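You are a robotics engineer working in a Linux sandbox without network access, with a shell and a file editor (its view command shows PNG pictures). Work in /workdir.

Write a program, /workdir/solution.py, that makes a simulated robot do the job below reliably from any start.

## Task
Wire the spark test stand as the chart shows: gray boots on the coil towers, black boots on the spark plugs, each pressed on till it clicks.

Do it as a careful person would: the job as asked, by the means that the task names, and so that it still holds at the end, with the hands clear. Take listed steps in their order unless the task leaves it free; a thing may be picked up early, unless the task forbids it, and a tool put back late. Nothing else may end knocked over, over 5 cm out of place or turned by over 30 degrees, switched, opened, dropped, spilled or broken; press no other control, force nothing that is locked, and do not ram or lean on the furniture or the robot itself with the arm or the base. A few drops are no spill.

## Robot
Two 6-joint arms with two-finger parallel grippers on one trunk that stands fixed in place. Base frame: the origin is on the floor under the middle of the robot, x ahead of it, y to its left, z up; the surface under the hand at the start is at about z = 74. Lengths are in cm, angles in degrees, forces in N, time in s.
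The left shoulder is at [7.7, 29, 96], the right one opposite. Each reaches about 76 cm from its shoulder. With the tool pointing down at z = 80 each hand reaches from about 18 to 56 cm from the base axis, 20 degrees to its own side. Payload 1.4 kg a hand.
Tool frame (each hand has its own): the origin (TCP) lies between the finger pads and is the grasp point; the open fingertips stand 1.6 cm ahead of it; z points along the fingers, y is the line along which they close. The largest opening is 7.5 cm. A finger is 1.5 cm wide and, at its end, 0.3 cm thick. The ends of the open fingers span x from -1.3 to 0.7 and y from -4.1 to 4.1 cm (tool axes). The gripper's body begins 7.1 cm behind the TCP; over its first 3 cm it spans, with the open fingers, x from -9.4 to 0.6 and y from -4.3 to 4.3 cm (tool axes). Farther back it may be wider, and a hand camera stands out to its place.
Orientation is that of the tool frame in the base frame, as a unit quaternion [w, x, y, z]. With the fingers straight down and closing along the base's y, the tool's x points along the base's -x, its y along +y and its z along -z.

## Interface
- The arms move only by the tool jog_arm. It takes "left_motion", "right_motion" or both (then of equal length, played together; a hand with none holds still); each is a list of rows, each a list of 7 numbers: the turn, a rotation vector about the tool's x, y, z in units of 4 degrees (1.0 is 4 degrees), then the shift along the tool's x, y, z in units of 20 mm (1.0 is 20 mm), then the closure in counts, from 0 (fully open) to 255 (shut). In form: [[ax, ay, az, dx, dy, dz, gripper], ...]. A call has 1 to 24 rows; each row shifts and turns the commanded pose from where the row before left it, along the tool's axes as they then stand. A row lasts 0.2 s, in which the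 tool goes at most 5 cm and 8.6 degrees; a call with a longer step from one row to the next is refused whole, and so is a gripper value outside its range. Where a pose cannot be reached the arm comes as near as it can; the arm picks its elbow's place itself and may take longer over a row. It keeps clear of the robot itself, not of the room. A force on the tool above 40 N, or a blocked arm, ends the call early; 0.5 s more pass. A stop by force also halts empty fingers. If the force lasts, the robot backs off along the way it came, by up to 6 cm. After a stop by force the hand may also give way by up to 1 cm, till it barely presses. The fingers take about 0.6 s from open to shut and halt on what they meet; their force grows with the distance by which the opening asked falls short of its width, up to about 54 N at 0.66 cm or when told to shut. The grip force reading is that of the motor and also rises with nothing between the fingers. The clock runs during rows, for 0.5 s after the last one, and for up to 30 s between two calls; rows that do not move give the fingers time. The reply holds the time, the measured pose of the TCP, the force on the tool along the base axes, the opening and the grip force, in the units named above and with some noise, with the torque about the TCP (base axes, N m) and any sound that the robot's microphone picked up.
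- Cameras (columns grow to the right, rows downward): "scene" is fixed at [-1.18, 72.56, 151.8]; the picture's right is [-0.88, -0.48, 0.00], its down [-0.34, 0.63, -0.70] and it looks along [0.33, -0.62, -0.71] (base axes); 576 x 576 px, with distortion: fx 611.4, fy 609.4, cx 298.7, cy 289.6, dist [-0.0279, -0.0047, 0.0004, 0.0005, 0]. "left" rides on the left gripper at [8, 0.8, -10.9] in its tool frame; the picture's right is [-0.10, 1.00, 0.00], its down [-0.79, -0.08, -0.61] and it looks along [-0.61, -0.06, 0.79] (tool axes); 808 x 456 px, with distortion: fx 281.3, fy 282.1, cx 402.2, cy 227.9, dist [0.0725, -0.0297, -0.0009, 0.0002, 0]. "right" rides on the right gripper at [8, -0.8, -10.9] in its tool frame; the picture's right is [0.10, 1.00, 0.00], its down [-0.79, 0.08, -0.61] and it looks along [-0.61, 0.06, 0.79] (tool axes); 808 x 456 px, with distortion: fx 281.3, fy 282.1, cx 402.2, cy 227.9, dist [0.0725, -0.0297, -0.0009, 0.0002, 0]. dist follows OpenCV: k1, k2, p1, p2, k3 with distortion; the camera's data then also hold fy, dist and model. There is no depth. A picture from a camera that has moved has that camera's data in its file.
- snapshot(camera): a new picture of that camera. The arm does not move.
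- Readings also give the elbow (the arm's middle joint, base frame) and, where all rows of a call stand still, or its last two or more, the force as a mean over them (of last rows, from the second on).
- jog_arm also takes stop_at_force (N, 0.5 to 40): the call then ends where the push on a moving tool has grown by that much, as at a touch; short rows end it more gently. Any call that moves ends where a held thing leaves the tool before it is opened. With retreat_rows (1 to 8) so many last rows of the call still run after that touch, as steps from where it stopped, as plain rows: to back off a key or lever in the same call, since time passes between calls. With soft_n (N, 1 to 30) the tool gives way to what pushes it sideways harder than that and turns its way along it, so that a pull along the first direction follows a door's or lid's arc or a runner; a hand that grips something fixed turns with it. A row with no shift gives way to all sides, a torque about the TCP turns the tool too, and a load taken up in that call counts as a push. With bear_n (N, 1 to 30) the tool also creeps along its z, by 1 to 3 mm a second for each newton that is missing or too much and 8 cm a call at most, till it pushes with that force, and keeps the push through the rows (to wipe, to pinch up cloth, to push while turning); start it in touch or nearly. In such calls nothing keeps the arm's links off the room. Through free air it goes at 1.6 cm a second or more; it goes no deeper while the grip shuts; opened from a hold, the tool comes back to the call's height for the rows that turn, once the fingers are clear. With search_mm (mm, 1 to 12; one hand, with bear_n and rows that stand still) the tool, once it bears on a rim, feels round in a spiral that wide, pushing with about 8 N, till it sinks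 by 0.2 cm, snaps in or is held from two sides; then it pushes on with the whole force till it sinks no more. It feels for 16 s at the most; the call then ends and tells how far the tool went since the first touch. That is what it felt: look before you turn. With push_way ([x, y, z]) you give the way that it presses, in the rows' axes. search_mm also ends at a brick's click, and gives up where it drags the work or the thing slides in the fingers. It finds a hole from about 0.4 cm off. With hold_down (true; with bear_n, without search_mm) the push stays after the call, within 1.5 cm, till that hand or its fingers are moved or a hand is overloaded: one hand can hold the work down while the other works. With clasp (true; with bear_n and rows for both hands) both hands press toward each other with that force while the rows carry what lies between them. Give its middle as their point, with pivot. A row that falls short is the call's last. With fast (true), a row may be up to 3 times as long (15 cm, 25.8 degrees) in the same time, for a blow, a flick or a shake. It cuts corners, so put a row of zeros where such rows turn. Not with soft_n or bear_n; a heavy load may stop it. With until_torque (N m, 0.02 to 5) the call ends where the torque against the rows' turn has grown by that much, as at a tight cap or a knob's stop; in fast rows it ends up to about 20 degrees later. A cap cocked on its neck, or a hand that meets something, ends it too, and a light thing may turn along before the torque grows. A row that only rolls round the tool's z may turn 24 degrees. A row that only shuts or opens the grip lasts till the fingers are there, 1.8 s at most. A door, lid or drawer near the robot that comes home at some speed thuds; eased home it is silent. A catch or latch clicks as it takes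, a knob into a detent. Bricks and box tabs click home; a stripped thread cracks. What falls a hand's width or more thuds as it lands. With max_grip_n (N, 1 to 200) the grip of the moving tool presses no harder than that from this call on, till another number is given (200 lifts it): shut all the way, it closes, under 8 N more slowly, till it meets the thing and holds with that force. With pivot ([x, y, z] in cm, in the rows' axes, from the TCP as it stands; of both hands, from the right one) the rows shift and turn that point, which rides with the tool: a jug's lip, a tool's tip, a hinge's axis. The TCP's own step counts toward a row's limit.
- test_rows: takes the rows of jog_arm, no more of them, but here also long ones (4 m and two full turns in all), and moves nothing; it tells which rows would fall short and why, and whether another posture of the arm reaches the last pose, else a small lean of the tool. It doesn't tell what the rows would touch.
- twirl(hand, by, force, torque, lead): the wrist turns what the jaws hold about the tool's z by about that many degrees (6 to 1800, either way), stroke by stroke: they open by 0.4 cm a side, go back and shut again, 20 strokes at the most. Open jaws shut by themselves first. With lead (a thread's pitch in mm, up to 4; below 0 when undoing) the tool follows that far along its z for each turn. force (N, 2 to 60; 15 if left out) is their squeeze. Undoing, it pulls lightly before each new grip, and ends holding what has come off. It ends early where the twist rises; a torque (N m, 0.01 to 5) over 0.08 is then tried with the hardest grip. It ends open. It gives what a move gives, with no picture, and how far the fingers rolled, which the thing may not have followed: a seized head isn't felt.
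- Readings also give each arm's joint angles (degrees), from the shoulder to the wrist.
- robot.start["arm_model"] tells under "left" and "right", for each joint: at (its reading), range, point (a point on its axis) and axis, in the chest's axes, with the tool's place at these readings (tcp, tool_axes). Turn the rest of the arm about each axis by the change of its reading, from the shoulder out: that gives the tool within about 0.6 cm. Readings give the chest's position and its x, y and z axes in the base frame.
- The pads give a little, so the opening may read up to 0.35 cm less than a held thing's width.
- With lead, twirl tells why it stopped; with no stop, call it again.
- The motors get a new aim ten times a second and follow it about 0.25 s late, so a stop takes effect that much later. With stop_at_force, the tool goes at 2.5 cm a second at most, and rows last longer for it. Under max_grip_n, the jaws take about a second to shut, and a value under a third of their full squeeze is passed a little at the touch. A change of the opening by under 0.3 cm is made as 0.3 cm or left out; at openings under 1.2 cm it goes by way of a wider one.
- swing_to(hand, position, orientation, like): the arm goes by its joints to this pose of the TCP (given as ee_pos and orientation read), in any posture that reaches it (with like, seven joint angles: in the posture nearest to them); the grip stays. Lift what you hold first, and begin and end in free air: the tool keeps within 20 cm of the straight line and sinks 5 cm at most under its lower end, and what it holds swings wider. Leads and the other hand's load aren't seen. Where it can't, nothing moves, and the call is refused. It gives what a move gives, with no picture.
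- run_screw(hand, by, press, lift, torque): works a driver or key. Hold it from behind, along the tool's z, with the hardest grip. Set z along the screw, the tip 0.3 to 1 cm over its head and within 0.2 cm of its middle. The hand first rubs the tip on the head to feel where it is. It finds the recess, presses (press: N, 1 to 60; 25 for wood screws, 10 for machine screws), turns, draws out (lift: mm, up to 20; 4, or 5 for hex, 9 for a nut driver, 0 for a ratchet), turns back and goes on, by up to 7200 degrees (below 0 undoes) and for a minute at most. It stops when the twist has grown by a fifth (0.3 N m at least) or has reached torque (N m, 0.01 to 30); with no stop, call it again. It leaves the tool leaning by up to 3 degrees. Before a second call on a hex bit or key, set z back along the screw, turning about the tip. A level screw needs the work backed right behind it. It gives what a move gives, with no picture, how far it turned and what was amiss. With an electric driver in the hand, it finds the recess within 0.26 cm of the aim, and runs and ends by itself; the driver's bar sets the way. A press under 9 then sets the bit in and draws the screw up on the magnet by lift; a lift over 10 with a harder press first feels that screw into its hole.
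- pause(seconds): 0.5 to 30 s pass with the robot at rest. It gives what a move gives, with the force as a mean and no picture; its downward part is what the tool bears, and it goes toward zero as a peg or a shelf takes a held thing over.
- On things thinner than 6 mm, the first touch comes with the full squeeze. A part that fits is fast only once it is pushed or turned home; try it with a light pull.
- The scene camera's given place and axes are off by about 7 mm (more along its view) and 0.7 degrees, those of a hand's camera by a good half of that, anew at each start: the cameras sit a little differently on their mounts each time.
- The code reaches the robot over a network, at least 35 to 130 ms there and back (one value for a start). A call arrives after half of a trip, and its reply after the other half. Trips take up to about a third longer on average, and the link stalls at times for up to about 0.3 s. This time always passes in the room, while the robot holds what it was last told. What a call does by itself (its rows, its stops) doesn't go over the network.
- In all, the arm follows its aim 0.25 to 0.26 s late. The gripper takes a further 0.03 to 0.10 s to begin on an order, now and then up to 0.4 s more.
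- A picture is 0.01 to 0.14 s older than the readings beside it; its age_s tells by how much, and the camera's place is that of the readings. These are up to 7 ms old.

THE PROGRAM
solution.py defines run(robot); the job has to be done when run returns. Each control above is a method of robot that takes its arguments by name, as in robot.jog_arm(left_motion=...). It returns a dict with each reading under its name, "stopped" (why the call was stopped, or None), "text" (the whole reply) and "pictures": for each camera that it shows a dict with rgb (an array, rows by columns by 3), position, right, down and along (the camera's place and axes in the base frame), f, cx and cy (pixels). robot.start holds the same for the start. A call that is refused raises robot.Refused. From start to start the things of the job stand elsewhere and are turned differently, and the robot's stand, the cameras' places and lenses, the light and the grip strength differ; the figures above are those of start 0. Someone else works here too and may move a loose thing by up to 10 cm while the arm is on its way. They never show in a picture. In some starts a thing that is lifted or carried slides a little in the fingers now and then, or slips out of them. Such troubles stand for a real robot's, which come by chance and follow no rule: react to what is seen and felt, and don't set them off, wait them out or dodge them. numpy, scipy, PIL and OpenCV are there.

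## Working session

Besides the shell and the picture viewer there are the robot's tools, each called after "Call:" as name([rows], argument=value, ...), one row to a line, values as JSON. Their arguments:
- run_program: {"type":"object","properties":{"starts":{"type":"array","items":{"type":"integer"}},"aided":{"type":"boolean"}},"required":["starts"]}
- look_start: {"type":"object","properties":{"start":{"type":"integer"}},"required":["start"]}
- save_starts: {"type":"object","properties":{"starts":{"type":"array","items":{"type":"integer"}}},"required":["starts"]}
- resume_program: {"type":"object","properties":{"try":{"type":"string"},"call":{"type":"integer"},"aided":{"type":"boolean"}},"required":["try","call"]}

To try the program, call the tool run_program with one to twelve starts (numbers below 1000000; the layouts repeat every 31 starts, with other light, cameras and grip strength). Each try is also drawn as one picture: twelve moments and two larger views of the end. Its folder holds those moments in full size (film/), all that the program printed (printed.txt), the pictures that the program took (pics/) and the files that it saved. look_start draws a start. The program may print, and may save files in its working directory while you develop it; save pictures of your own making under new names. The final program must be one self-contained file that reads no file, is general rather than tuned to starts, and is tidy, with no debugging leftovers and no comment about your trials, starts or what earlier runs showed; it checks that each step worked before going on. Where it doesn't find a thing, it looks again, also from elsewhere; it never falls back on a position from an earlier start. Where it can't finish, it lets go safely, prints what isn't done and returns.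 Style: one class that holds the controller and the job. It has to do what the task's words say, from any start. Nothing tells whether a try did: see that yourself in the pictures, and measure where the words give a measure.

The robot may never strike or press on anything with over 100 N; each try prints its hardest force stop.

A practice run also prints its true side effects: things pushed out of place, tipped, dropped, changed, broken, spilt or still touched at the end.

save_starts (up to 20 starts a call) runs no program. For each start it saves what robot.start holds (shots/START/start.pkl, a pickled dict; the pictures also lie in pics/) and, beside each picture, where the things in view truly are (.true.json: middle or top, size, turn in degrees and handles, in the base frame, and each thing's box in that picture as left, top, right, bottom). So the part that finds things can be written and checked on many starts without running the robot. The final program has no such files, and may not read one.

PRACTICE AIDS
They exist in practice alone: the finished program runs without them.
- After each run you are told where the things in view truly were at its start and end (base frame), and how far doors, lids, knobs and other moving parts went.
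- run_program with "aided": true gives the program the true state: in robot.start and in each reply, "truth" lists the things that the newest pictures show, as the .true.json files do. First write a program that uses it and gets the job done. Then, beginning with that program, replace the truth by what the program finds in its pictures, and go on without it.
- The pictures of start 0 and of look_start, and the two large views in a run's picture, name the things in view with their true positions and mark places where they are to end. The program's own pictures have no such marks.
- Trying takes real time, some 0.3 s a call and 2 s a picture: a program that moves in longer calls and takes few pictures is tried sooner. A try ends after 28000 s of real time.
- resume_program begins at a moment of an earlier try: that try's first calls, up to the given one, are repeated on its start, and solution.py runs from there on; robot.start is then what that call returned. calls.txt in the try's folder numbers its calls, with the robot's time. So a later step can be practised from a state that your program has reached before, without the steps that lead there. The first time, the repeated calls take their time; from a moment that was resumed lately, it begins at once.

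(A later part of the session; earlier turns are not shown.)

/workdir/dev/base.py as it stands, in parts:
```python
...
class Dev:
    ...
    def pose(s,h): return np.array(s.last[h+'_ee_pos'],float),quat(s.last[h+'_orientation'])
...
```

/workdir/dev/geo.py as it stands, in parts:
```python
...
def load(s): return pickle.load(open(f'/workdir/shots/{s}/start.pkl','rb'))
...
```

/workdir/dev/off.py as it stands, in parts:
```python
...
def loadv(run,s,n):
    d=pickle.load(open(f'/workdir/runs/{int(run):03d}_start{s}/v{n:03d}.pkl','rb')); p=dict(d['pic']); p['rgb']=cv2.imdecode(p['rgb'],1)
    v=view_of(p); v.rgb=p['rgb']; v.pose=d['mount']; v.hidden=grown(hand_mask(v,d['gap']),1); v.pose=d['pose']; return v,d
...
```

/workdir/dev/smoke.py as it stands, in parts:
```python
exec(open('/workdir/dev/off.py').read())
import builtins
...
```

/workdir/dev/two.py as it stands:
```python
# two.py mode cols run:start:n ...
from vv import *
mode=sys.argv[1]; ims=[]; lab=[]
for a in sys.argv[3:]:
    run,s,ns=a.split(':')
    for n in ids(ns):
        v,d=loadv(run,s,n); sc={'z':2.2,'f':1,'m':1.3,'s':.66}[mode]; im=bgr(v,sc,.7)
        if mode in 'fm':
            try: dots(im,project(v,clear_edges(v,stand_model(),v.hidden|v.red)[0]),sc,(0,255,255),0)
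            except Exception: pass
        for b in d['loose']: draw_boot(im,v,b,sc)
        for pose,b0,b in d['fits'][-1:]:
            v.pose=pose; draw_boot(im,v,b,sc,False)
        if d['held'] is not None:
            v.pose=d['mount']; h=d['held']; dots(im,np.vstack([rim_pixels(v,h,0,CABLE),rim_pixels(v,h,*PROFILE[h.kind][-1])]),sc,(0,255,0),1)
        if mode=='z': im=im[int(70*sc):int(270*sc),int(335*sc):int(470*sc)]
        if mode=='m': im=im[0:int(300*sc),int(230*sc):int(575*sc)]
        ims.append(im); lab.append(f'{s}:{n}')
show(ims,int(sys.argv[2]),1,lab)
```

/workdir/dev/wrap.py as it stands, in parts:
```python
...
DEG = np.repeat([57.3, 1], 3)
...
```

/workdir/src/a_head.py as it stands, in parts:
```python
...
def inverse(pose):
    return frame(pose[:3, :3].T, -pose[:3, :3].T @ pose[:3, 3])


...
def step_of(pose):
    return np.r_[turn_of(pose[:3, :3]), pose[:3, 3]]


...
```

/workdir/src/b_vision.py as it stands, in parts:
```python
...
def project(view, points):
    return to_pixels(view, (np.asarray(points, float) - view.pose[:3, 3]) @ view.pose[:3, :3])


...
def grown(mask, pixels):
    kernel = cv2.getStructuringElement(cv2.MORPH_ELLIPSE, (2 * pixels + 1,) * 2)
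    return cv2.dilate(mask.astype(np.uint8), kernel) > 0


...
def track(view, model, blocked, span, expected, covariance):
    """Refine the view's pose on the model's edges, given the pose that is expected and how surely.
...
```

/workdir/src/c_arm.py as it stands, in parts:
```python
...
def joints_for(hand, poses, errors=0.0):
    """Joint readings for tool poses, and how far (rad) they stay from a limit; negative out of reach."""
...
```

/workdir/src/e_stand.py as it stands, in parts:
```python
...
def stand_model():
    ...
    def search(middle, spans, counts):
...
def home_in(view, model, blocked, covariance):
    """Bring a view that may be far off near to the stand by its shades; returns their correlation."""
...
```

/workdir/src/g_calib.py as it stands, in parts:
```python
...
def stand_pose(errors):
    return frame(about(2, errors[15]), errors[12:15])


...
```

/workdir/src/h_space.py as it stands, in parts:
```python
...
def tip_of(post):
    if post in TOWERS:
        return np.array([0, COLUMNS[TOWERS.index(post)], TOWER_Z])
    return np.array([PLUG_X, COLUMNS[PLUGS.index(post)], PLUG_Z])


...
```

```bash
cd /workdir/dev && cat > t1.py <<'E'
exec(open('/workdir/dev/off.py').read())
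v,d=loadv(26,43,146); exp=d['pose'].copy()
blocked=grown(v.hidden|v.red,3); M=stand_model()
def show(tag):
    tool=stand_pose(d['errors'])@v.pose@inverse(d['mount']); print(tag,step_of(inverse(exp)@v.pose)*DEG,(v.pose-exp)[:3,3],np.degrees(joints_for('right',tool)[0]), np.degrees(joints_for('right',stand_pose(d['errors'])@exp@inverse(d['mount']))[0]))
for a,b in ((1,.6),(2,1.2),(4,1.5),(5,2)):
    cov=np.diag(np.repeat([np.radians(a),b],3)**2); v.pose=exp
    c=home_in(v,M,blocked,cov); show(f'{c:.2f}')
    s=track(v,M,blocked,10,exp,cov)[:2]; show(s)
# pnp by hand: plug tips 1,2,5 and letters
P=np.array([tip_of('1'),tip_of('2'),tip_of('5')]); v.pose=exp; print(project(v,P))
print(np.array([(339,137),(262,140),(3,140)])/1.3+[230,0])
E
python t1.py; cat ../runs/026_start43/pics/$(ls ../runs/026_start43/pics | grep json | sed -n 146p) | head -c 600; ls ../runs/026_start43/pics | wc -l
```

```text
0.62 [ 0.92 -0.08  0.38  0.5  -0.14 -0.98] [-0.92  0.38  0.49] [46.64 65.54 21.82 77.79 96.82 46.19] [45.8  68.11 17.46 78.87 97.31 44.94]
(0.10772357723577236, 53) [-0.83  0.9   0.41  0.5  -0.49 -1.23] [-1.32  0.36  0.35] [47.15 59.53 33.31 70.51 97.48 45.86] [45.8  68.11 17.46 78.87 97.31 44.94]
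0.73 [ 4.37 -0.24  3.48  2.42  0.54 -0.85] [-0.59  2.3   1.1 ] [46.93 70.21 13.76 82.56 93.26 49.14] [45.8  68.11 17.46 78.87 97.31 44.94]
(0.21379310344827587, 93) [ 7.5  -0.62  3.7   2.    1.8  -0.11] [0.77 1.97 1.67] [45.35 70.68 13.76 84.48 90.96 48.16] [45.8  68.11 17.46 78.87 97.31 44.94]
0.74 [ 3.69  1.47  4.39  1.82  0.46 -1.75] [-1.31  1.6   1.52] [46.94 69.25 13.76 81.77 92.28 48.64] [45.8  68.11 17.46 78.87 97.31 44.94]
(0.19313304721030042, 90) [ 5.78  3.47  4.67  1.04  1.5  -2.33] [-1.1   0.75  2.65] [45.99 68.48 13.76 83.02 89.36 46.74] [45.8  68.11 17.46 78.87 97.31 44.94]
0.76 [ 8.74  0.69  4.49  2.45  2.82 -0.39] [1.1  2.38 2.69] [45.25 70.17 13.76 84.96 88.99 47.8 ] [45.8  68.11 17.46 78.87 97.31 44.94]
(0.20327102803738317, 87) [ 9.13  3.04  4.91  1.37  2.97 -0.85] [0.92 1.25 3.01] [44.55 69.66 13.76 84.54 87.02 45.9 ] [45.8  68.11 17.46 78.87 97.31 44.94]
[[525.69 163.35]
 [464.61 162.5 ]
 [262.27 156.86]]
[[490.77 105.38]
 [431.54 107.69]
 [232.31 107.69]]
{"position": [29.11, -6.92, 96.91], "right": [-0.0346, 0.9979, -0.0553], "down": [0.6462, 0.0645, 0.7605], "along": [0.7624, -0.0094, -0.647], "f": 281.3, "cx": 402.2, "cy": 227.9, "fy": 282.1, "dist": [0.0725, -0.0297, -0.0009, 0.0002, 0], "model": "radial", "age_s": 0.033}334
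```

```bash
cd /workdir/dev && cat > t1.py <<'E'
exec(open('/workdir/dev/off.py').read())
import glob
for s in (43,73):
  mv=[]
  for f in sorted(glob.glob(f'/workdir/runs/026_start{s}/v*.pkl')):
    d=pickle.load(open(f,'rb'))
    if d['share']<=0: mv.append((d['n'],round(np.linalg.norm((d['expected']-d['pose'])[:3,3]),2)))
  print(s,[m for m in mv if m[1]>0.03],len(mv))
E
python t1.py; cd ..; python dev/lg.py 026 43 9,10,11 ltp | cut -c1-170 | grep -v "plan g" | sed -n '28,62p'
```

```text
43 [(7, 0.18), (8, 0.19), (25, 0.11), (26, 0.08), (43, 0.09), (44, 0.12), (47, 0.07), (69, 0.11), (70, 0.07), (73, 0.09), (76, 0.1), (77, 0.09), (94, 0.11), (95, 0.09), (99, 0.1), (100, 0.08), (101, 0.08), (102, 0.11), (103, 0.06), (106, 0.08), (107, 0.08), (113, 0.12), (114, 0.05), (115, 0.11), (118, 0.07), (119, 0.1), (120, 0.08), (121, 0.08), (123, 0.08), (124, 0.09), (125, 0.13), (128, 0.08), (129, 0.07), (132, 0.08), (146, 0.31)] 35
73 [(3, 34.93), (4, 0.05), (7, 0.16), (8, 0.17), (25, 0.11), (26, 0.1), (46, 0.08), (47, 0.13), (65, 0.11), (66, 0.13), (72, 0.13), (73, 0.12), (90, 0.16), (91, 0.11), (92, 0.06), (95, 0.14), (96, 0.11), (97, 0.08), (100, 0.14), (101, 0.14), (105, 0.13), (106, 0.14), (107, 0.08), (110, 0.12), (111, 0.13), (112, 0.12), (113, 0.09), (114, 0.14), (117, 0.12), (118, 0.11), (166, 0.15), (167, 0.18), (170, 0.11), (173, 0.19), (174, 0.14), (202, 0.16), (203, 0.14), (204, 0.17), (205, 0.15), (206, 0.15), (209, 0.19), (210, 0.15), (212, 0.14), (213, 0.15), (227, 0.16), (228, 0.15), (234, 0.17), (235, 0.17), (236, 0.12), (237, 0.13), (238, 0.16)] 51
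   look 103 c449 r share 0.00 at [18.72 -32.16 1.91] y100 l0 p4 corr [0 0 0.] [0 0 0.] gap 3.18 cpu 1.3
# LAY (-1, -1.3)
   travel c453 t697 r [12.31 -45.03 23.79] y45 l-74 p6 err [-0.09 0.26 0.08] q [4 15 129 -27 130 -71.]
   travel c459 t710 r [-4.56 -25.63 15.76] y90 l0 p-0 err [0.03 -0.01 0.02] q [24 10 113 62 89 -63.]
   look 104 c460 r share 0.78 at [-4.38 -25.5 15.85] y90 l0 p0 corr [0.16 0.14 0.06] [0.22 0.09 -0.05] gap 3.21 cpu 1.6
   travel c461 t714 r [14.59 -28.1 15.41] y75 l0 p10 err [-0.09 0.03 0.08] q [8 49 53 79 80 -63.]
   look 105 c462 r share 1.00 at [14.39 -27.93 15.48] y75 l0 p10 corr [-0.11 0.14 -0.01] [0.01 0.02 0.1] gap 3.21 cpu 1.6
   travel c463 t717 r [13.44 -39.63 15.76] y90 l0 p-0 err [0.1 0.01 -0.12] q [-2 45 61 79 89 -88.]
   look 106 c464 r share -1.00 at [13.54 -39.63 15.64] y90 l0 p0 corr [0 0 0.] [0 0 0.] gap 3.21 cpu 1.5
   travel c465 t721 r [-4.56 -39.63 15.76] y90 l0 p-0 err [0 0.11 0.05] q [-3 4 119 61 89 -90.]
   look 107 c466 r share -1.00 at [-4.56 -39.53 15.81] y90 l0 p0 corr [0 0 0.] [0 0 0.] gap 3.21 cpu 1.8
# LEAD look 107 g[6.57 -39.45 0.8] yaw40 up1 m1.02 wing 1 ends 1 others 1
# PINCHPLAN cost 1.26 [-2.92 -47.25 1.66] y36 l0 p-0
   travel c467 t726 r [6.8 -39.25 6.8] y40 l0 p2 err [-0.04 0.19 0] q [-4 41 89 54 88 -41.]
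   look 108 c468 r share 0.80 at [6.74 -38.91 6.99] y41 l-0 p2 corr [-0.02 0.16 0.18] [0.02 -0.33 0.17] gap 3.21 cpu 1.7
   look 109 c470 r share 0.77 at [7.06 -39.24 4.35] y40 l7 p6 corr [-0.06 0.04 0.06] [-0.26 -0.19 -0.12] gap 3.21 cpu 1.6
   look 110 c473 r share 0.77 at [7.03 -39.16 1.8] y40 l7 p6 corr [-0.03 -0.03 -0.12] [0.25 -0.12 -0.17] gap 3.21 cpu 1.6
# LAY (-1, -1.3)
   travel c477 t743 r [26.48 -30.23 23.81] y110 l-74 p6 err [0.18 -0.02 -0.01] q [0 29 109 -25 64 -92.]
   travel c483 t756 r [-4.56 -25.63 15.76] y90 l0 p-0 err [-0.23 0.17 0.03] q [24 9 114 62 89 -62.]
   look 111 c484 r share 0.77 at [-4.64 -25.37 15.89] y90 l0 p0 corr [0.15 0.09 0.09] [0.21 0.16 -0.14] gap 3.21 cpu 1.7
   travel c485 t760 r [14.59 -28.1 15.41] y75 l0 p10 err [0.06 0.21 0.21] q [8 50 52 79 80 -63.]
   look 112 c486 r share 0.98 at [14.55 -27.78 15.61] y75 l0 p10 corr [-0.1 0.11 -0.02] [-0.04 -0.02 0.04] gap 3.21 cpu 2.1
   travel c487 t763 r [13.44 -39.63 15.76] y90 l0 p-0 err [-0.09 0.25 0.03] q [-2 44 62 79 89 -88.]
   look 113 c488 r share -1.00 at [13.35 -39.38 15.79] y89 l0 p0 corr [0 0 0.] [0 0 0.] gap 3.21 cpu 1.5
   travel c489 t767 r [-4.56 -39.63 15.76] y90 l0 p-0 err [0.03 0.08 -0.02] q [-3 4 119 61 89 -90.]
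   look 114 c490 r share -1.00 at [-4.53 -39.56 15.74] y90 l0 p0 corr [0 0 0.] [0 0 0.] gap 3.21 cpu 1.4
# LEAD look 114 g[19.91 -33.29 0.65] yaw99 up3 m1.04 wing -1 ends 2 others 0
   travel c491 t773 r [19.96 -33.59 6.62] y99 l0 p8 err [-0.36 0.14 -0.35] q [2 72 30 85 81 -93.]
   look 115 c492 r share 0.00 at [19.6 -33.45 6.26] y99 l1 p8 corr [0 0 0.] [0 0 0.] gap 3.21 cpu 1.6
# NOTE c492 look 115 the boot isn't where it was seen
== op 10 H->H c498 t782 real 1300
   travel c499 t787 r [-4.56 -25.63 15.76] y90 l0 p-0 err [0.02 0.5 0.01] q [25 11 112 63 89 -62.]
   look 116 c500 r share 0.78 at [-4.42 -25.05 15.87] y90 l1 p-0 corr [0.12 0.08 0.1] [0.24 0.13 -0.15] gap 3.21 cpu 1.6
   travel c501 t791 r [14.59 -28.1 15.41] y75 l0 p10 err [-0.11 0.14 0.06] q [8 50 52 80 80 -63.]
```

```bash
cd /workdir; python dev/lg.py 026 73 12,13 phsbv | cut -c1-420; python dev/lg.py 026 73 17 pqrt | cut -c1-150 | sed -n '3,5p;11,22p'; python dev/lg.py 026 73 3,15 p | cut -c1-130 | grep -A2 BLACK
```

```text
== op 12 F->7 c595 t883 real 1503
   plan b[4.94 -2 10.35] yaw0 up0 m0.00 -> left cost 0.00 grip [2.9 0 0.61] y-0 l0 p17 cpu 0.4
   seen 5 b[4.94 -1.97 10.35] yaw1 up-0 m1.02 mouth [1.63 0.08 -0.01]
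   seen 5 b[4.81 -1.98 10.45] yaw1 up1 m1.04 mouth [1.5 0.08 0.17]
   boot b[4.81 -1.98 10.45] yaw1 up1 m1.04
     slide 5 -0.7 1.41/-1 1.37/-2 1.28/-3 1.14/0 0.93/-6 0.84/-7 0.62/-4 -2.33/1(-0.0,-0.8) -2.36/-1(-0.1,-0.8)
   held moved 0.63 grip [3.52 0.01 0.49] y-0 l-0 p-1 mouth [3.87 -10.14 13.97]
   held moved 0.01 grip [3.52 0.01 0.49] y-0 l-0 p-2 mouth [5.38 -10.12 10.21]
   held moved 0.02 grip [3.51 0 0.49] y0 l0 p-2 mouth [5.32 -9.94 10.23]
     slide 7 3.2 0.03/5 0.42/5 0.59/6 0.68/0 0.72/5 0.77/4 0.82/5 0.89/13 0.97/10 1.01/6 1.06/7 1.11/6 1.45/7 1.54/16 1.68/18 1.83/12 1.93/25 1.33/-1
     slide 7 -0.5 1.18/-6 1.05/-6 0.98/0 0.91/-0 0.87/-2 0.76/-1 0.70/-8 0.53/-9 -3.34/-1(0.7,0.4) -3.31/-4(0.7,0.4)
   held moved 0.01 grip [3.51 -0.01 0.49] y0 l0 p-2 mouth [5.36 -9.93 10.56]
     slide 7 3.2 0.01/5 0.26/8(0.1,0.2) 0.49/4 0.68/6 0.80/6 0.86/6 0.93/-2 0.98/7 1.02/10 1.06/2 1.14/6 1.48/12 1.58/16 1.71/17(0.1,0.2) 1.79/16 1.90/24(0.1,0.2) 2.00/23(0.1,0.2) 1.37/-2
     slide 7 -0.5 1.10/5 1.05/6 1.04/-2(-0.2,0.2) 0.99/2 0.94/-7 0.86/-6 0.80/-2 0.71/-2 -2.97/-0(0.6,0.7) -3.07/-2(0.7,0.7)
   held moved 0.02 grip [3.49 -0.01 0.49] y0 l0 p-3 mouth [5.32 -10.01 10.11]
     slide 7 3.2 0.03/4 0.40/9 0.46/6 0.49/-1 0.51/0 0.51/2 0.56/-1 0.65/6 0.70/9 0.78/2 0.95/9 1.08/13 1.17/7 1.38/17 1.52/15 1.83/8 1.87/18
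!! call 706 stopped in row 3 (left hand): the arm was blocked; the commanded pose is now the measured one ['stopped in row 3 (left hand): the arm was 
     1.36/4 1.38/4
     slide 7 -0.5 1.27/-4 1.17/-0 1.06/-7 0.98/-3 0.89/-7 0.82/-3 0.69/-4 0.55/-9 0.34/-7 -3.44/-2(0.7,-0.3) -2.82/-1(0.7,-0.4)
   held moved 0.01 grip [3.49 -0.02 0.49] y0 l0 p-3 mouth [5.35 -10.02 10.81]
     slide 7 3.2 -0.11/5(0.0,0.4) -0.01/6(0.0,0.4) 0.21/6(0.0,0.3) 0.26/8(0.0,0.3) 0.45/8(0.0,0.3) 0.52/10(-0.0,0.3) 0.60/10(-0.0,0.3) 0.68/14(-0.0,0.3) 0.84/8(-0.0,0.3) 1.10/12(-0.0,0.3) 1.45/11(-0.0,0.3) 1.59/14(-0.0,0.3) 1.74/19(-0.0,0.3) 1.82/16(-0.0,0.3) 1.86/25(0.0,0.3) 1.96/25(-0.0,0.3) 2.08/17(0.0,0.3) 1.47/-2(-0.1,0.2)
     slide 7 -0.5 1.23/-1(-0.1,0.3) 1.19/-2(-0.1,0.3) 1.13/1(-0.1,0.3) 1.13/1(-0.1,0.3) 1.10/-4(-0.1,0.3) 1.01/-5(-0.1,0.4) 0.97/-10(-0.2,0.3) 0.89/-11(-0.1,0.3) -3.08/4(0.7,1.3) -2.58/4(0.7,1.0)
   held moved 0.01 grip [3.48 -0.02 0.49] y0 l0 p-2 mouth [5.34 -9.9 9.98]
     slide 7 3.2 -0.20/0(0.0,-0.4) -0.17/5(0.1,-0.4) -0.15/5(0.1,-0.4) -0.11/8(0.1,-0.4) -0.08/6(0.1,-0.4) -0.06/2(0.1,-0.4) -0.16/-2(0.1,-0.5)
     slide 7 -0.5 -0.72/-2(0.1,-0.6) -0.28/4(-0.0,-0.7)
   held moved 0.01 grip [3.48 0 0.49] y0 l0 p-2 mouth [5.1 -2.13 13.21]
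   held moved 0.01 grip [3.48 0 0.49] y-0 l-0 p-2 mouth [5.24 -2.04 10.4]
     slide 5 1.9 -0.07/5 0.35/6 0.43/4 0.46/2 0.49/2 0.57/-0 0.65/7 0.86/1 0.91/9 0.98/2 1.06/14 1.26/13 1.44/17 1.21/3
# NOTE c789 look 141 the boot wouldn't go on
== op 13 F->7 c792 t1079 real 1942
   plan b[4.53 -2 10.35] yaw0 up0 m0.00 -> left cost 0.00 grip [2.9 0 0.61] y-0 l0 p17 cpu 0.3
!! swing 795
   seen 5 b[4.57 -2.15 10.44] yaw6 up1 m1.01 mouth [1.25 0.11 0.13]
   seen 5 b[4.43 -2.22 10.38] yaw6 up0 m0.95 mouth [1.1 0.03 0.05]
   boot b[4.43 -2.22 10.38] yaw6 up0 m0.95
     slide 5 -0.7 1.03/-4 0.98/0 0.86/-3 0.73/-5 -1.33/1(0.1,-0.4) -1.56/-0(0.1,-0.5)
   held moved 0.12 grip [2.87 -0.01 0.63] y0 l-0 p17 mouth [4.58 -10.05 13.6]
   held moved 0.01 grip [2.87 -0.01 0.63] y0 l-0 p17 mouth [5.26 -9.99 10.31]
     slide 7 3.2 0.01/4 0.23/3 0.27/5 0.43/3 0.52/3 0.60/5 0.86/9 0.92/5 1.47/3 1.50/11 1.58/11 1.66/14 1.74/14 1.79/13 1.89/19 2.03/16 2.28/19 SNAP 2.53/24 2.05/-3
   seen 7 b[5.49 -9.98 10.36] yaw0 up-0 m1.00 mouth [2.17 0.03 0]
   travel c1016 t1387 l [-4.46 15.11 11.9] y-60 l0 p-0 err [-0.23 -0.17 0.1] q [-20 11 120 48 90 -80.]
# BLACK look 182 b[-3.07 14.36 0.83] yaw23 up-1 m1.04
   plan b[-3.07 14.36 0.83] yaw23 up-1 m1.04 -> left cost 1.00 grip [1.92 0 0.9] y-0 l0 p17 cpu 0.3
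   plan b[-4.07 10.36 0.88] yaw23 up0 m0.00 -> left cost 0.24 grip [2.58 0 0.93] y-0 l0 p13 cpu 0.4
   plan b[-9.07 14.36 0.88] yaw23 up0 m0.00 -> left cost 0.14 grip [3.01 0 0.98] y-0 l0 p5 cpu 0.3
# DRAW b[-3.07 14.36 0.83] yaw23 up-1 m1.04 (-2.5, 0, 0)
# PINCH look 183
   travel c1019 t1396 l [-6.84 12.79 5.67] y23 l0 p-1 err [-0.07 -0.05 0.02] q [-26 22 123 36 90 -3.]
   reach c1021 [-6.84 12.79 2.47] y23 l0 p-1 [0.12 -0.03 0.04] F [-0.7, -0.6, 0.4]
!! call 1024 stopped in row 1 (left hand): the force on the tool passed its limit at 40 N (the readings are from after the stop); the commanded pose i
   squeeze gap 0.58 55.0
   reach c1028 [-8.9 12.99 5.58] y23 l0 p-1 [0.17 0.12 -0.03] F [3.2, 2.1, -2.7]
   reach c1029 [-8.74 13.11 8.56] y23 l0 p-2 [0.06 0.04 -0.11] F [-0.5, 0.6, -0.6]
!! swing 1031
   travel c1031 t1410 l [-3.46 12.16 11.9] y-0 l0 p-0 err [0.03 0.03 -0] q [-20 19 111 51 89 -20.]
# BLACK look 34 b[-3.16 -11.03 0.7] yaw-26 up-2 m1.00
   plan b[-3.16 -11.03 0.7] yaw-26 up-2 m1.00 -> left cost 2.54 grip [1.84 0 0.85] y-0 l0 p22 cpu 0.3
   plan b[-5.66 -11.03 0.88] yaw-26 up0 m0.00 -> left cost 0.27 grip [2.88 0 0.93] y-0 l0 p13 cpu 0.4
--
# BLACK look 37 b[-3.85 -11.62 0.81] yaw-33 up-2 m1.04
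   plan b[-3.85 -11.62 0.81] yaw-33 up-2 m1.04 -> left cost 0.42 grip [2.35 0 0.96] y-0 l0 p9 cpu 0.2
   plan b[-3.85 -11.62 0.81] yaw-33 up-2 m1.04 -> left cost 0.42 grip [2.35 0 0.96] y-0 l0 p9 cpu 0.2
--
# BLACK look 153 b[-1.25 -21.15 0.72] yaw-13 up-1 m1.04
   plan b[-1.25 -21.15 0.72] yaw-13 up-1 m1.04 -> left cost 1.35 grip [3.08 0 1] y-0 l0 p1 cpu 0.3
   plan b[-3.75 -21.15 0.88] yaw-13 up0 m0.00 -> left cost 0.45 grip [2.95 0 0.96] y-0 l0 p9 cpu 0.3
--
# BLACK look 156 b[-2.87 -24.41 0.87] yaw-29 up-1 m1.04
   plan b[-2.87 -24.41 0.87] yaw-29 up-1 m1.04 -> left cost 0.28 grip [2.95 0 0.96] y-0 l0 p9 cpu 0.2
   plan b[-2.87 -24.41 0.87] yaw-29 up-1 m1.04 -> left cost 0.28 grip [2.95 0 0.96] y-0 l0 p9 cpu 0.2
```

```bash
cd /workdir; python dev/lg.py 026 73 12,13 l | grep look | cut -c1-60 | tr '\n' ';'; cd dev; python two.py z 5 26:73:131,132,133,134,135,141,143,144,145,146
```

```text
   look 131 c597 l share 0.75 at [5.37 -1.84 15.6] y-0 l-0 p;   look 132 c599 l share 0.67 at [5.09 -2.08 10.94] y0 l-0 p;   look 133 c611 l share 0.74 at [2.16 -10.13 13.96] y-0 l-0;   look 134 c616 l share 0.66 at [3.73 -10.1 10.7] y-0 l0 p-;   look 135 c620 l share 0.67 at [3.65 -9.94 10.71] y0 l-0 p;   look 136 c653 l share 0.62 at [3.69 -9.94 11.05] y0 l0 p-;   look 137 c688 l share 0.67 at [3.64 -10.02 10.59] y0 l-0 ;   look 138 c723 l share 0.67 at [3.67 -10.03 11.29] y-0 l0 ;   look 139 c757 l share 0.64 at [3.66 -9.92 10.49] y0 l0 p-;   look 140 c768 l share 0.76 at [3.4 -2.15 13.69] y1 l-0 p-;   look 141 c772 l share 0.68 at [3.54 -2.03 10.88] y-0 l-0 ;# NOTE c789 look 141 the boot wouldn't go on;   look 142 c796 l share 0.74 at [4.74 -1.92 15.99] y-0 l-0 ;   look 143 c799 l share 0.72 at [4.79 -2.06 11.05] y6 l-0 p;   look 144 c808 l share 0.71 at [2.27 -10.04 14.21] y-0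 l-0;   look 145 c814 l share 0.71 at [2.96 -9.98 10.94] y-0 l-0 ;   look 146 c837 l share 0.68 at [5.91 -9.92 15.93] y0 l-0 p;
```

View /workdir/dev/z.png

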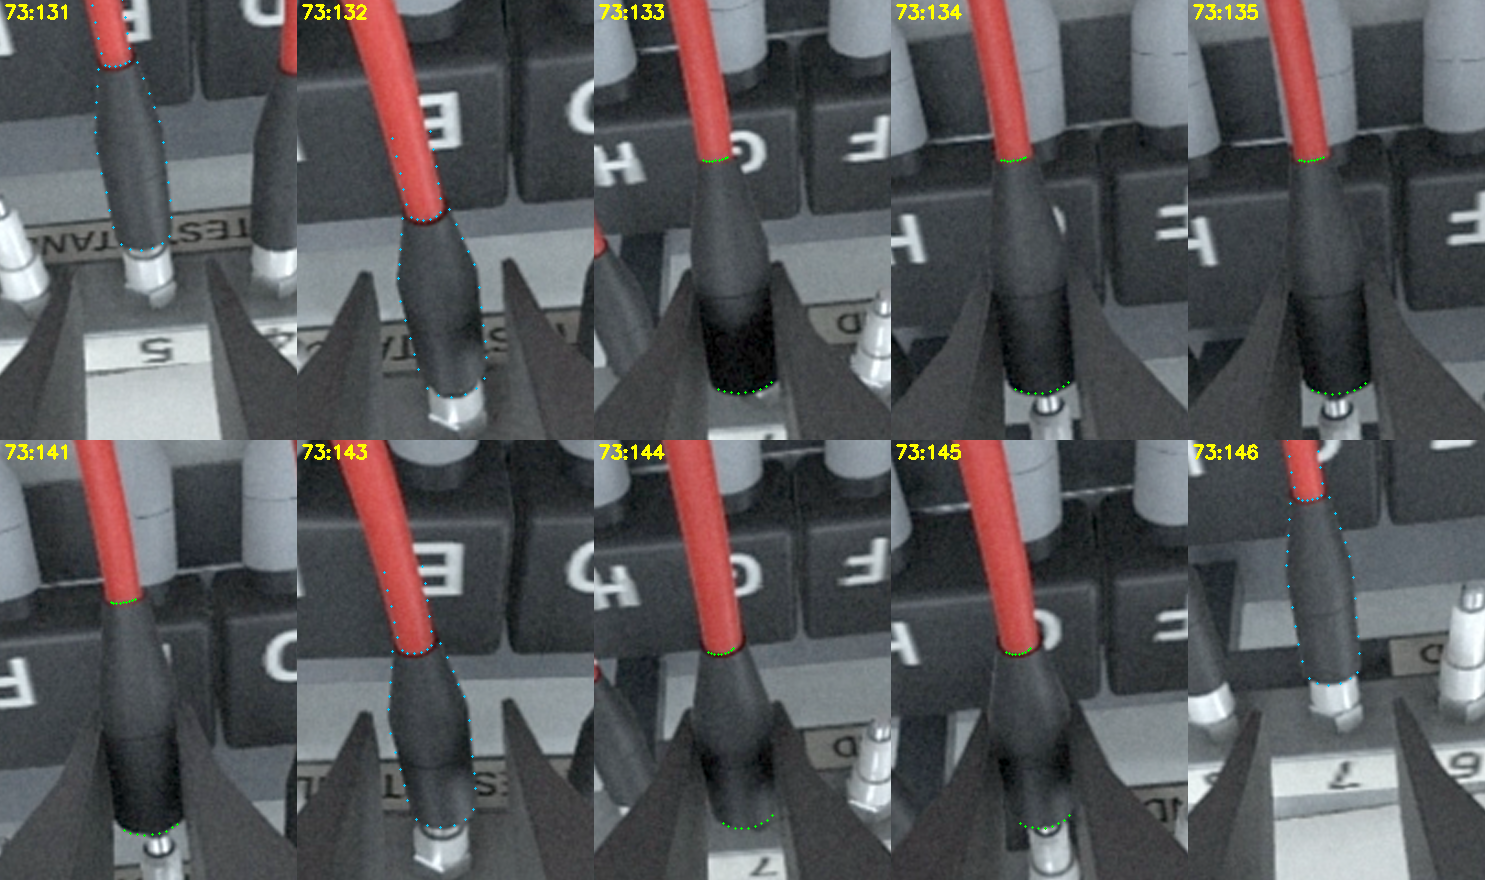

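```bash
cd /workdir; python dev/lg.py 026 73 8,9,10 rqf | cut -c1-190 | head -34; cd dev; python two.py m 3 26:73:92,97,102
```

```text
== op 8 H->H c399 t582 real 1023
# LEAD look 91 g[22.57 -25.9 0.75] yaw106 up2 m1.04 wing -1 ends 2 others 0
# PINCHPLAN cost 1.40 [25.64 -39.61 2.02] y-78 l20 p-0
# PINCH look 92
   reach c414 [25.84 -39.56 2.82] y-78 l20 p-0 [0.1 0.11 0.09] F [-1.8, 0.2, 1.9]
   squeeze gap 0.0 39.6
# NOTE c417 look 92 the fingers missed the cable
   reach c419 [25.1 -39.55 4.13] y-77 l20 p-1 [-0.03 0.12 -0.07] F [5.0, 0.9, -1.0]
   reach c420 [25.07 -39.43 7.05] y-77 l20 p-1 [0.01 0.13 -0.07] F [4.1, 1.5, -1.5]
== op 9 H->H c420 t620 real 1072
# LEAD look 96 g[22.49 -25.93 0.76] yaw109 up3 m1.04 wing -1 ends 2 others 0
# PINCHPLAN cost 1.45 [26.35 -37.43 2.02] y-75 l20 p-0
# PINCH look 97
   reach c436 [26.45 -37.41 2.82] y-75 l20 p-0 [-0.06 0.12 0.28] [-0.05 -0.01 -0.34] [0.06 0.05 -0.03] F [-0.9, -0.4, -1.0]
   squeeze gap 0.0 42.2
# NOTE c439 look 97 the fingers missed the cable
   reach c441 [26.24 -37.15 4.7] y-75 l21 p-1 [0.03 -0.01 0] F [6.5, 1.8, -0.7]
   reach c442 [26.27 -37.16 7.7] y-75 l21 p-1 [0.16 0.02 0.08] F [-4.9, -1.5, -0.4]
== op 10 H->H c442 t658 real 1121
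# LEAD look 101 g[22.46 -25.8 0.72] yaw109 up3 m1.04 wing -1 ends 2 others 0
# PINCHPLAN cost 1.65 [30.07 -41.18 2] y56 l-10 p36
# PINCH look 102
   reach c455 [30.07 -41.18 2.8] y56 l-10 p36 [0.06 0.06 0.09] F [-3.3, 0.1, 1.5]
   squeeze gap 0.54 55.4
   follow c459 [30.35 -40.82 3.95] y56 l-10 p36 F [-4.3, -1.7, -0.5] gap 0.54
   follow c460 [28.31 -46.73 2.62] y71 l-10 p36 F [2.3, 0.0, 0.9] gap 0.54
   reach c462 [27.36 -47.97 4.43] y71 l-10 p36 [-0.06 0.06 -0.2] F [5.4, 1.1, -1.2]
   reach c463 [27.3 -47.91 7.23] y71 l-9 p36 [0.05 0.07 -0.12] F [5.9, 0.6, -0.9]
# LEAD look 106 g[20.76 -32.37 0.55] yaw107 up3 m1.01 wing -1 ends 1 others 1
# PINCHPLAN cost 1.38 [23.2 -42.82 1.98] y-71 l10 p12
# PINCH look 107
   reach c476 [23.48 -42.72 2.78] y-71 l10 p12 [0 -0.05 0.07] F [1.4, 0.7, 1.4]
   squeeze gap 0.59 55.4
   follow c480 [23.5 -42.95 3.81] y-71 l10 p12 F [9.2, 2.7, -0.9] gap 0.59
```

View /workdir/dev/z.png

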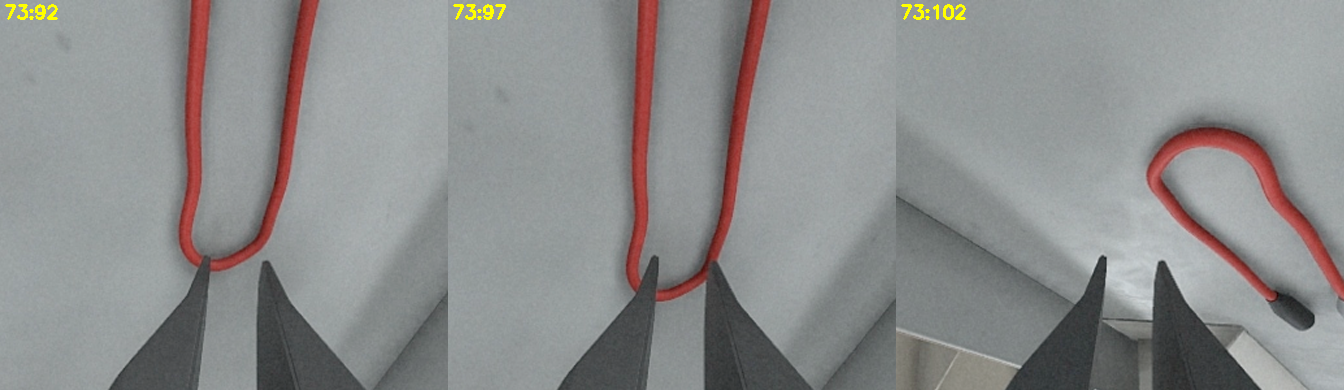

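```bash
cd /workdir && python - <<'E'
import re,glob,numpy as np
rows=[]
for f in glob.glob('runs/02[0-6]_*/log.txt'):
    q=None
    for l in open(f):
        if l.startswith('    travel'): q=[float(x) for x in re.search(r'q \[(.*)\]',l)[1].split()]
        elif l.startswith('    look'):
            m=re.match(r'    look (\d+) c\d+ (\w) share (\S+) at \[(.*?)\].*corr \[(.*?)\] \[(.*?)\]',l)
            if q and int(m[1])>4 and float(m[3])>=0:
                p=[float(x) for x in m[4].split()]
                rows.append(q+[float(m[3]),np.linalg.norm([float(x) for x in m[5].split()]),np.linalg.norm([float(x) for x in m[6].split()]),p[1]])
            q=None
        else: q=None if l.startswith(('    reach','    follow')) else q
R=np.array(rows); R=R[abs(R[:,9])<28]
for name,k,edges in (('q3',2,[0,25,32,38,45,55,70,180]),('q4',3,[-90,40,60,70,75,78,81,84,90])):
    for a,b in zip(edges,edges[1:]):
        S=R[(R[:,k]>=a)&(R[:,k]<b)]; ok=S[S[:,6]>0]
        if len(S): print(name,a,b,len(S),'unplaced',len(S)-len(ok),'corr cm p50/max',np.round(np.percentile(ok[:,7],[50,100]),2) if len(ok) else '', 'deg',np.round(np.percentile(ok[:,8],[50,100]),2) if len(ok) else '')
print(R[(R[:,2]<38)|(R[:,3]>=81)].round(2))
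E
```

```text
q3 0 25 1 unplaced 1 corr cm p50/max  deg 
q3 25 32 1 unplaced 0 corr cm p50/max [0.4 0.4] deg [0.23 0.23]
q3 32 38 5 unplaced 2 corr cm p50/max [0.28 0.38] deg [0.32 0.55]
q3 38 45 12 unplaced 4 corr cm p50/max [0.11 0.28] deg [0.21 0.44]
q3 45 55 42 unplaced 2 corr cm p50/max [0.16 0.66] deg [0.23 1.62]
q3 55 70 152 unplaced 2 corr cm p50/max [0.2  0.72] deg [0.26 3.66]
q3 70 180 753 unplaced 9 corr cm p50/max [0.14 0.66] deg [0.24 1.37]
q4 -90 40 196 unplaced 5 corr cm p50/max [0.13 0.54] deg [0.25 1.17]
q4 40 60 514 unplaced 6 corr cm p50/max [0.14 0.66] deg [0.24 1.37]
q4 60 70 142 unplaced 5 corr cm p50/max [0.17 0.66] deg [0.25 1.62]
q4 70 75 59 unplaced 2 corr cm p50/max [0.22 0.72] deg [0.31 3.66]
q4 75 78 40 unplaced 1 corr cm p50/max [0.31 0.41] deg [0.24 0.54]
q4 78 81 14 unplaced 0 corr cm p50/max [0.2  0.51] deg [0.23 0.3 ]
q4 84 90 1 unplaced 1 corr cm p50/max  deg 
[[  20.     73.     27.     77.     85.   -100.      0.98    0.4     0.23
   -18.03]
 [  51.     58.     35.     70.    106.     49.      0.72    0.24    0.32
     6.18]
 [  -8.     70.     35.     61.     86.     49.      0.      0.      0.
   -27.16]
 [   4.     71.     35.     70.     98.   -118.      0.      0.      0.
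   -26.24]
 [  33.     71.     37.     44.     47.    -56.      0.75    0.28    0.55
   -19.57]
 [ -17.     70.     34.     77.     89.   -111.      0.92    0.38    0.23
    19.63]
 [  45.     69.     17.     84.     97.     48.      0.      0.      0.
     5.36]]
```

```bash
cd /workdir; grep -n -B7 -A3 "held thing left" runs/026_start43/log.txt runs/026_start73/log.txt | grep -v "plan\|look" | cut -d/ -f3- | cut -c9-330; grep -l "held thing left" runs/*/log.txt; grep -h "held moved" runs/02[0-6]*/log.txt | awk '$3>0.3' | cut -c1-110 | head -20
```

```text
292-    reach c241 [ -3.64 -13.77   3.97] y-21 l0 p16 [-0.09 -0.17 -0.09] [ 0.03 -0.12 -0.02] F [2.1, 0.8, -1.5]
294-    reach c243 [ -3.7  -13.74   1.8 ] y-21 l0 p16 [ 0.01 -0.09  0.02] F [-0.2, -1.4, 1.6]
296-    boot b[ -3.09 -13.98   0.89] yaw-21 up-1 m1.02 
297-    squeeze gap 1.62 59.7
298-    follow c246 [ -3.45 -13.85   5.57] y-21 l0 p16 F [-0.2, -0.3, -1.6] gap 1.62
299:      !! call 247 stopped in row 3 (right hand): the held thing left the tool; the commanded pose is now the measured one ['stopped in row 3 (right hand): the held thing left the tool; the commanded pose is now the measured one']
300-    follow c247 [ -3.68 -13.47  11.64] y-21 l-0 p16 F [1.6, 0.1, -0.1] gap 0.0
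302-    reach c249 [ -4.3  -13.24  14.04] y-21 l-0 p16 [-0.06 -0.05 -0.12] F [1.7, 0.0, -1.2]

1253-    reach c1055 [-4.29 17.11  4.01] y38 l0 p7 [-0.18 -0.14  0.1 ] [ 0.02 -0.01 -0.11] F [-1.5, -0.7, -1.5]
1255-    reach c1057 [-4.35 17.08  1.83] y38 l0 p7 [-0.13  0.06  0.04] F [0.4, 0.0, 2.2]
1257-    boot b[-4.66 16.82  0.9 ] yaw38 up-2 m1.04 
1258-    squeeze gap 1.65 54.5
1259-    follow c1060 [-4.38 17.16  5.73] y39 l-0 p7 F [0.1, -1.0, -2.2] gap 1.65
1260:      !! call 1061 stopped in row 5 (left hand): the held thing left the tool; the commanded pose is now the measured one ['heard: thud', 'stopped in row 5 (left hand): the held thing left the tool; the commanded pose is now the measured one']
1261-    follow c1061 [-3.42 16.3  14.51] y35 l0 p7 F [-2.2, -1.1, -0.6] gap 0.0
1263-    reach c1063 [-3.8  16.09 16.96] y35 l0 p7 [-0.08  0.03 -0.11] F [0.0, 0.3, -1.3]
runs/026_start43/log.txt
runs/026_start73/log.txt
    held moved 0.33 grip [1.78 0.04 0.72] y-0 l0 p22 mouth [-0.92  2.24  3.7 ] 
    held moved 0.48 grip [ 2.26 -0.    0.9 ] y0 l-0 p10 mouth [-1.2  -6.03  4.07] 
    held moved 0.76 grip [ 2.28 -0.03  0.98] y0 l0 p-7 mouth [-1.72 10.6   5.05] 
    held moved 1.82 grip [ 2.38 -0.03  0.63] y0 l0 p-26 mouth [-1.87 10.41  6.03] 
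    held moved 0.77 grip [2.64 0.1  0.58] y-1 l-0 p-7 mouth [-4.24 11.32  6.07] 
    held moved 0.38 grip [ 1.72 -0.05  0.5 ] y0 l-0 p24 mouth [-0.87 -6.1   4.05] 
    held moved 0.32 grip [ 2.09 -0.03  0.82] y0 l-0 p14 mouth [ -1.15 -10.33   3.95] 
    held moved 0.38 grip [ 2.09 -0.11  0.67] y1 l-1 p43 mouth [-0.84 -2.39  3.61] 
    held moved 0.63 grip [3.52 0.01 0.49] y-0 l-0 p-1 mouth [  3.87 -10.14  13.97] 
```

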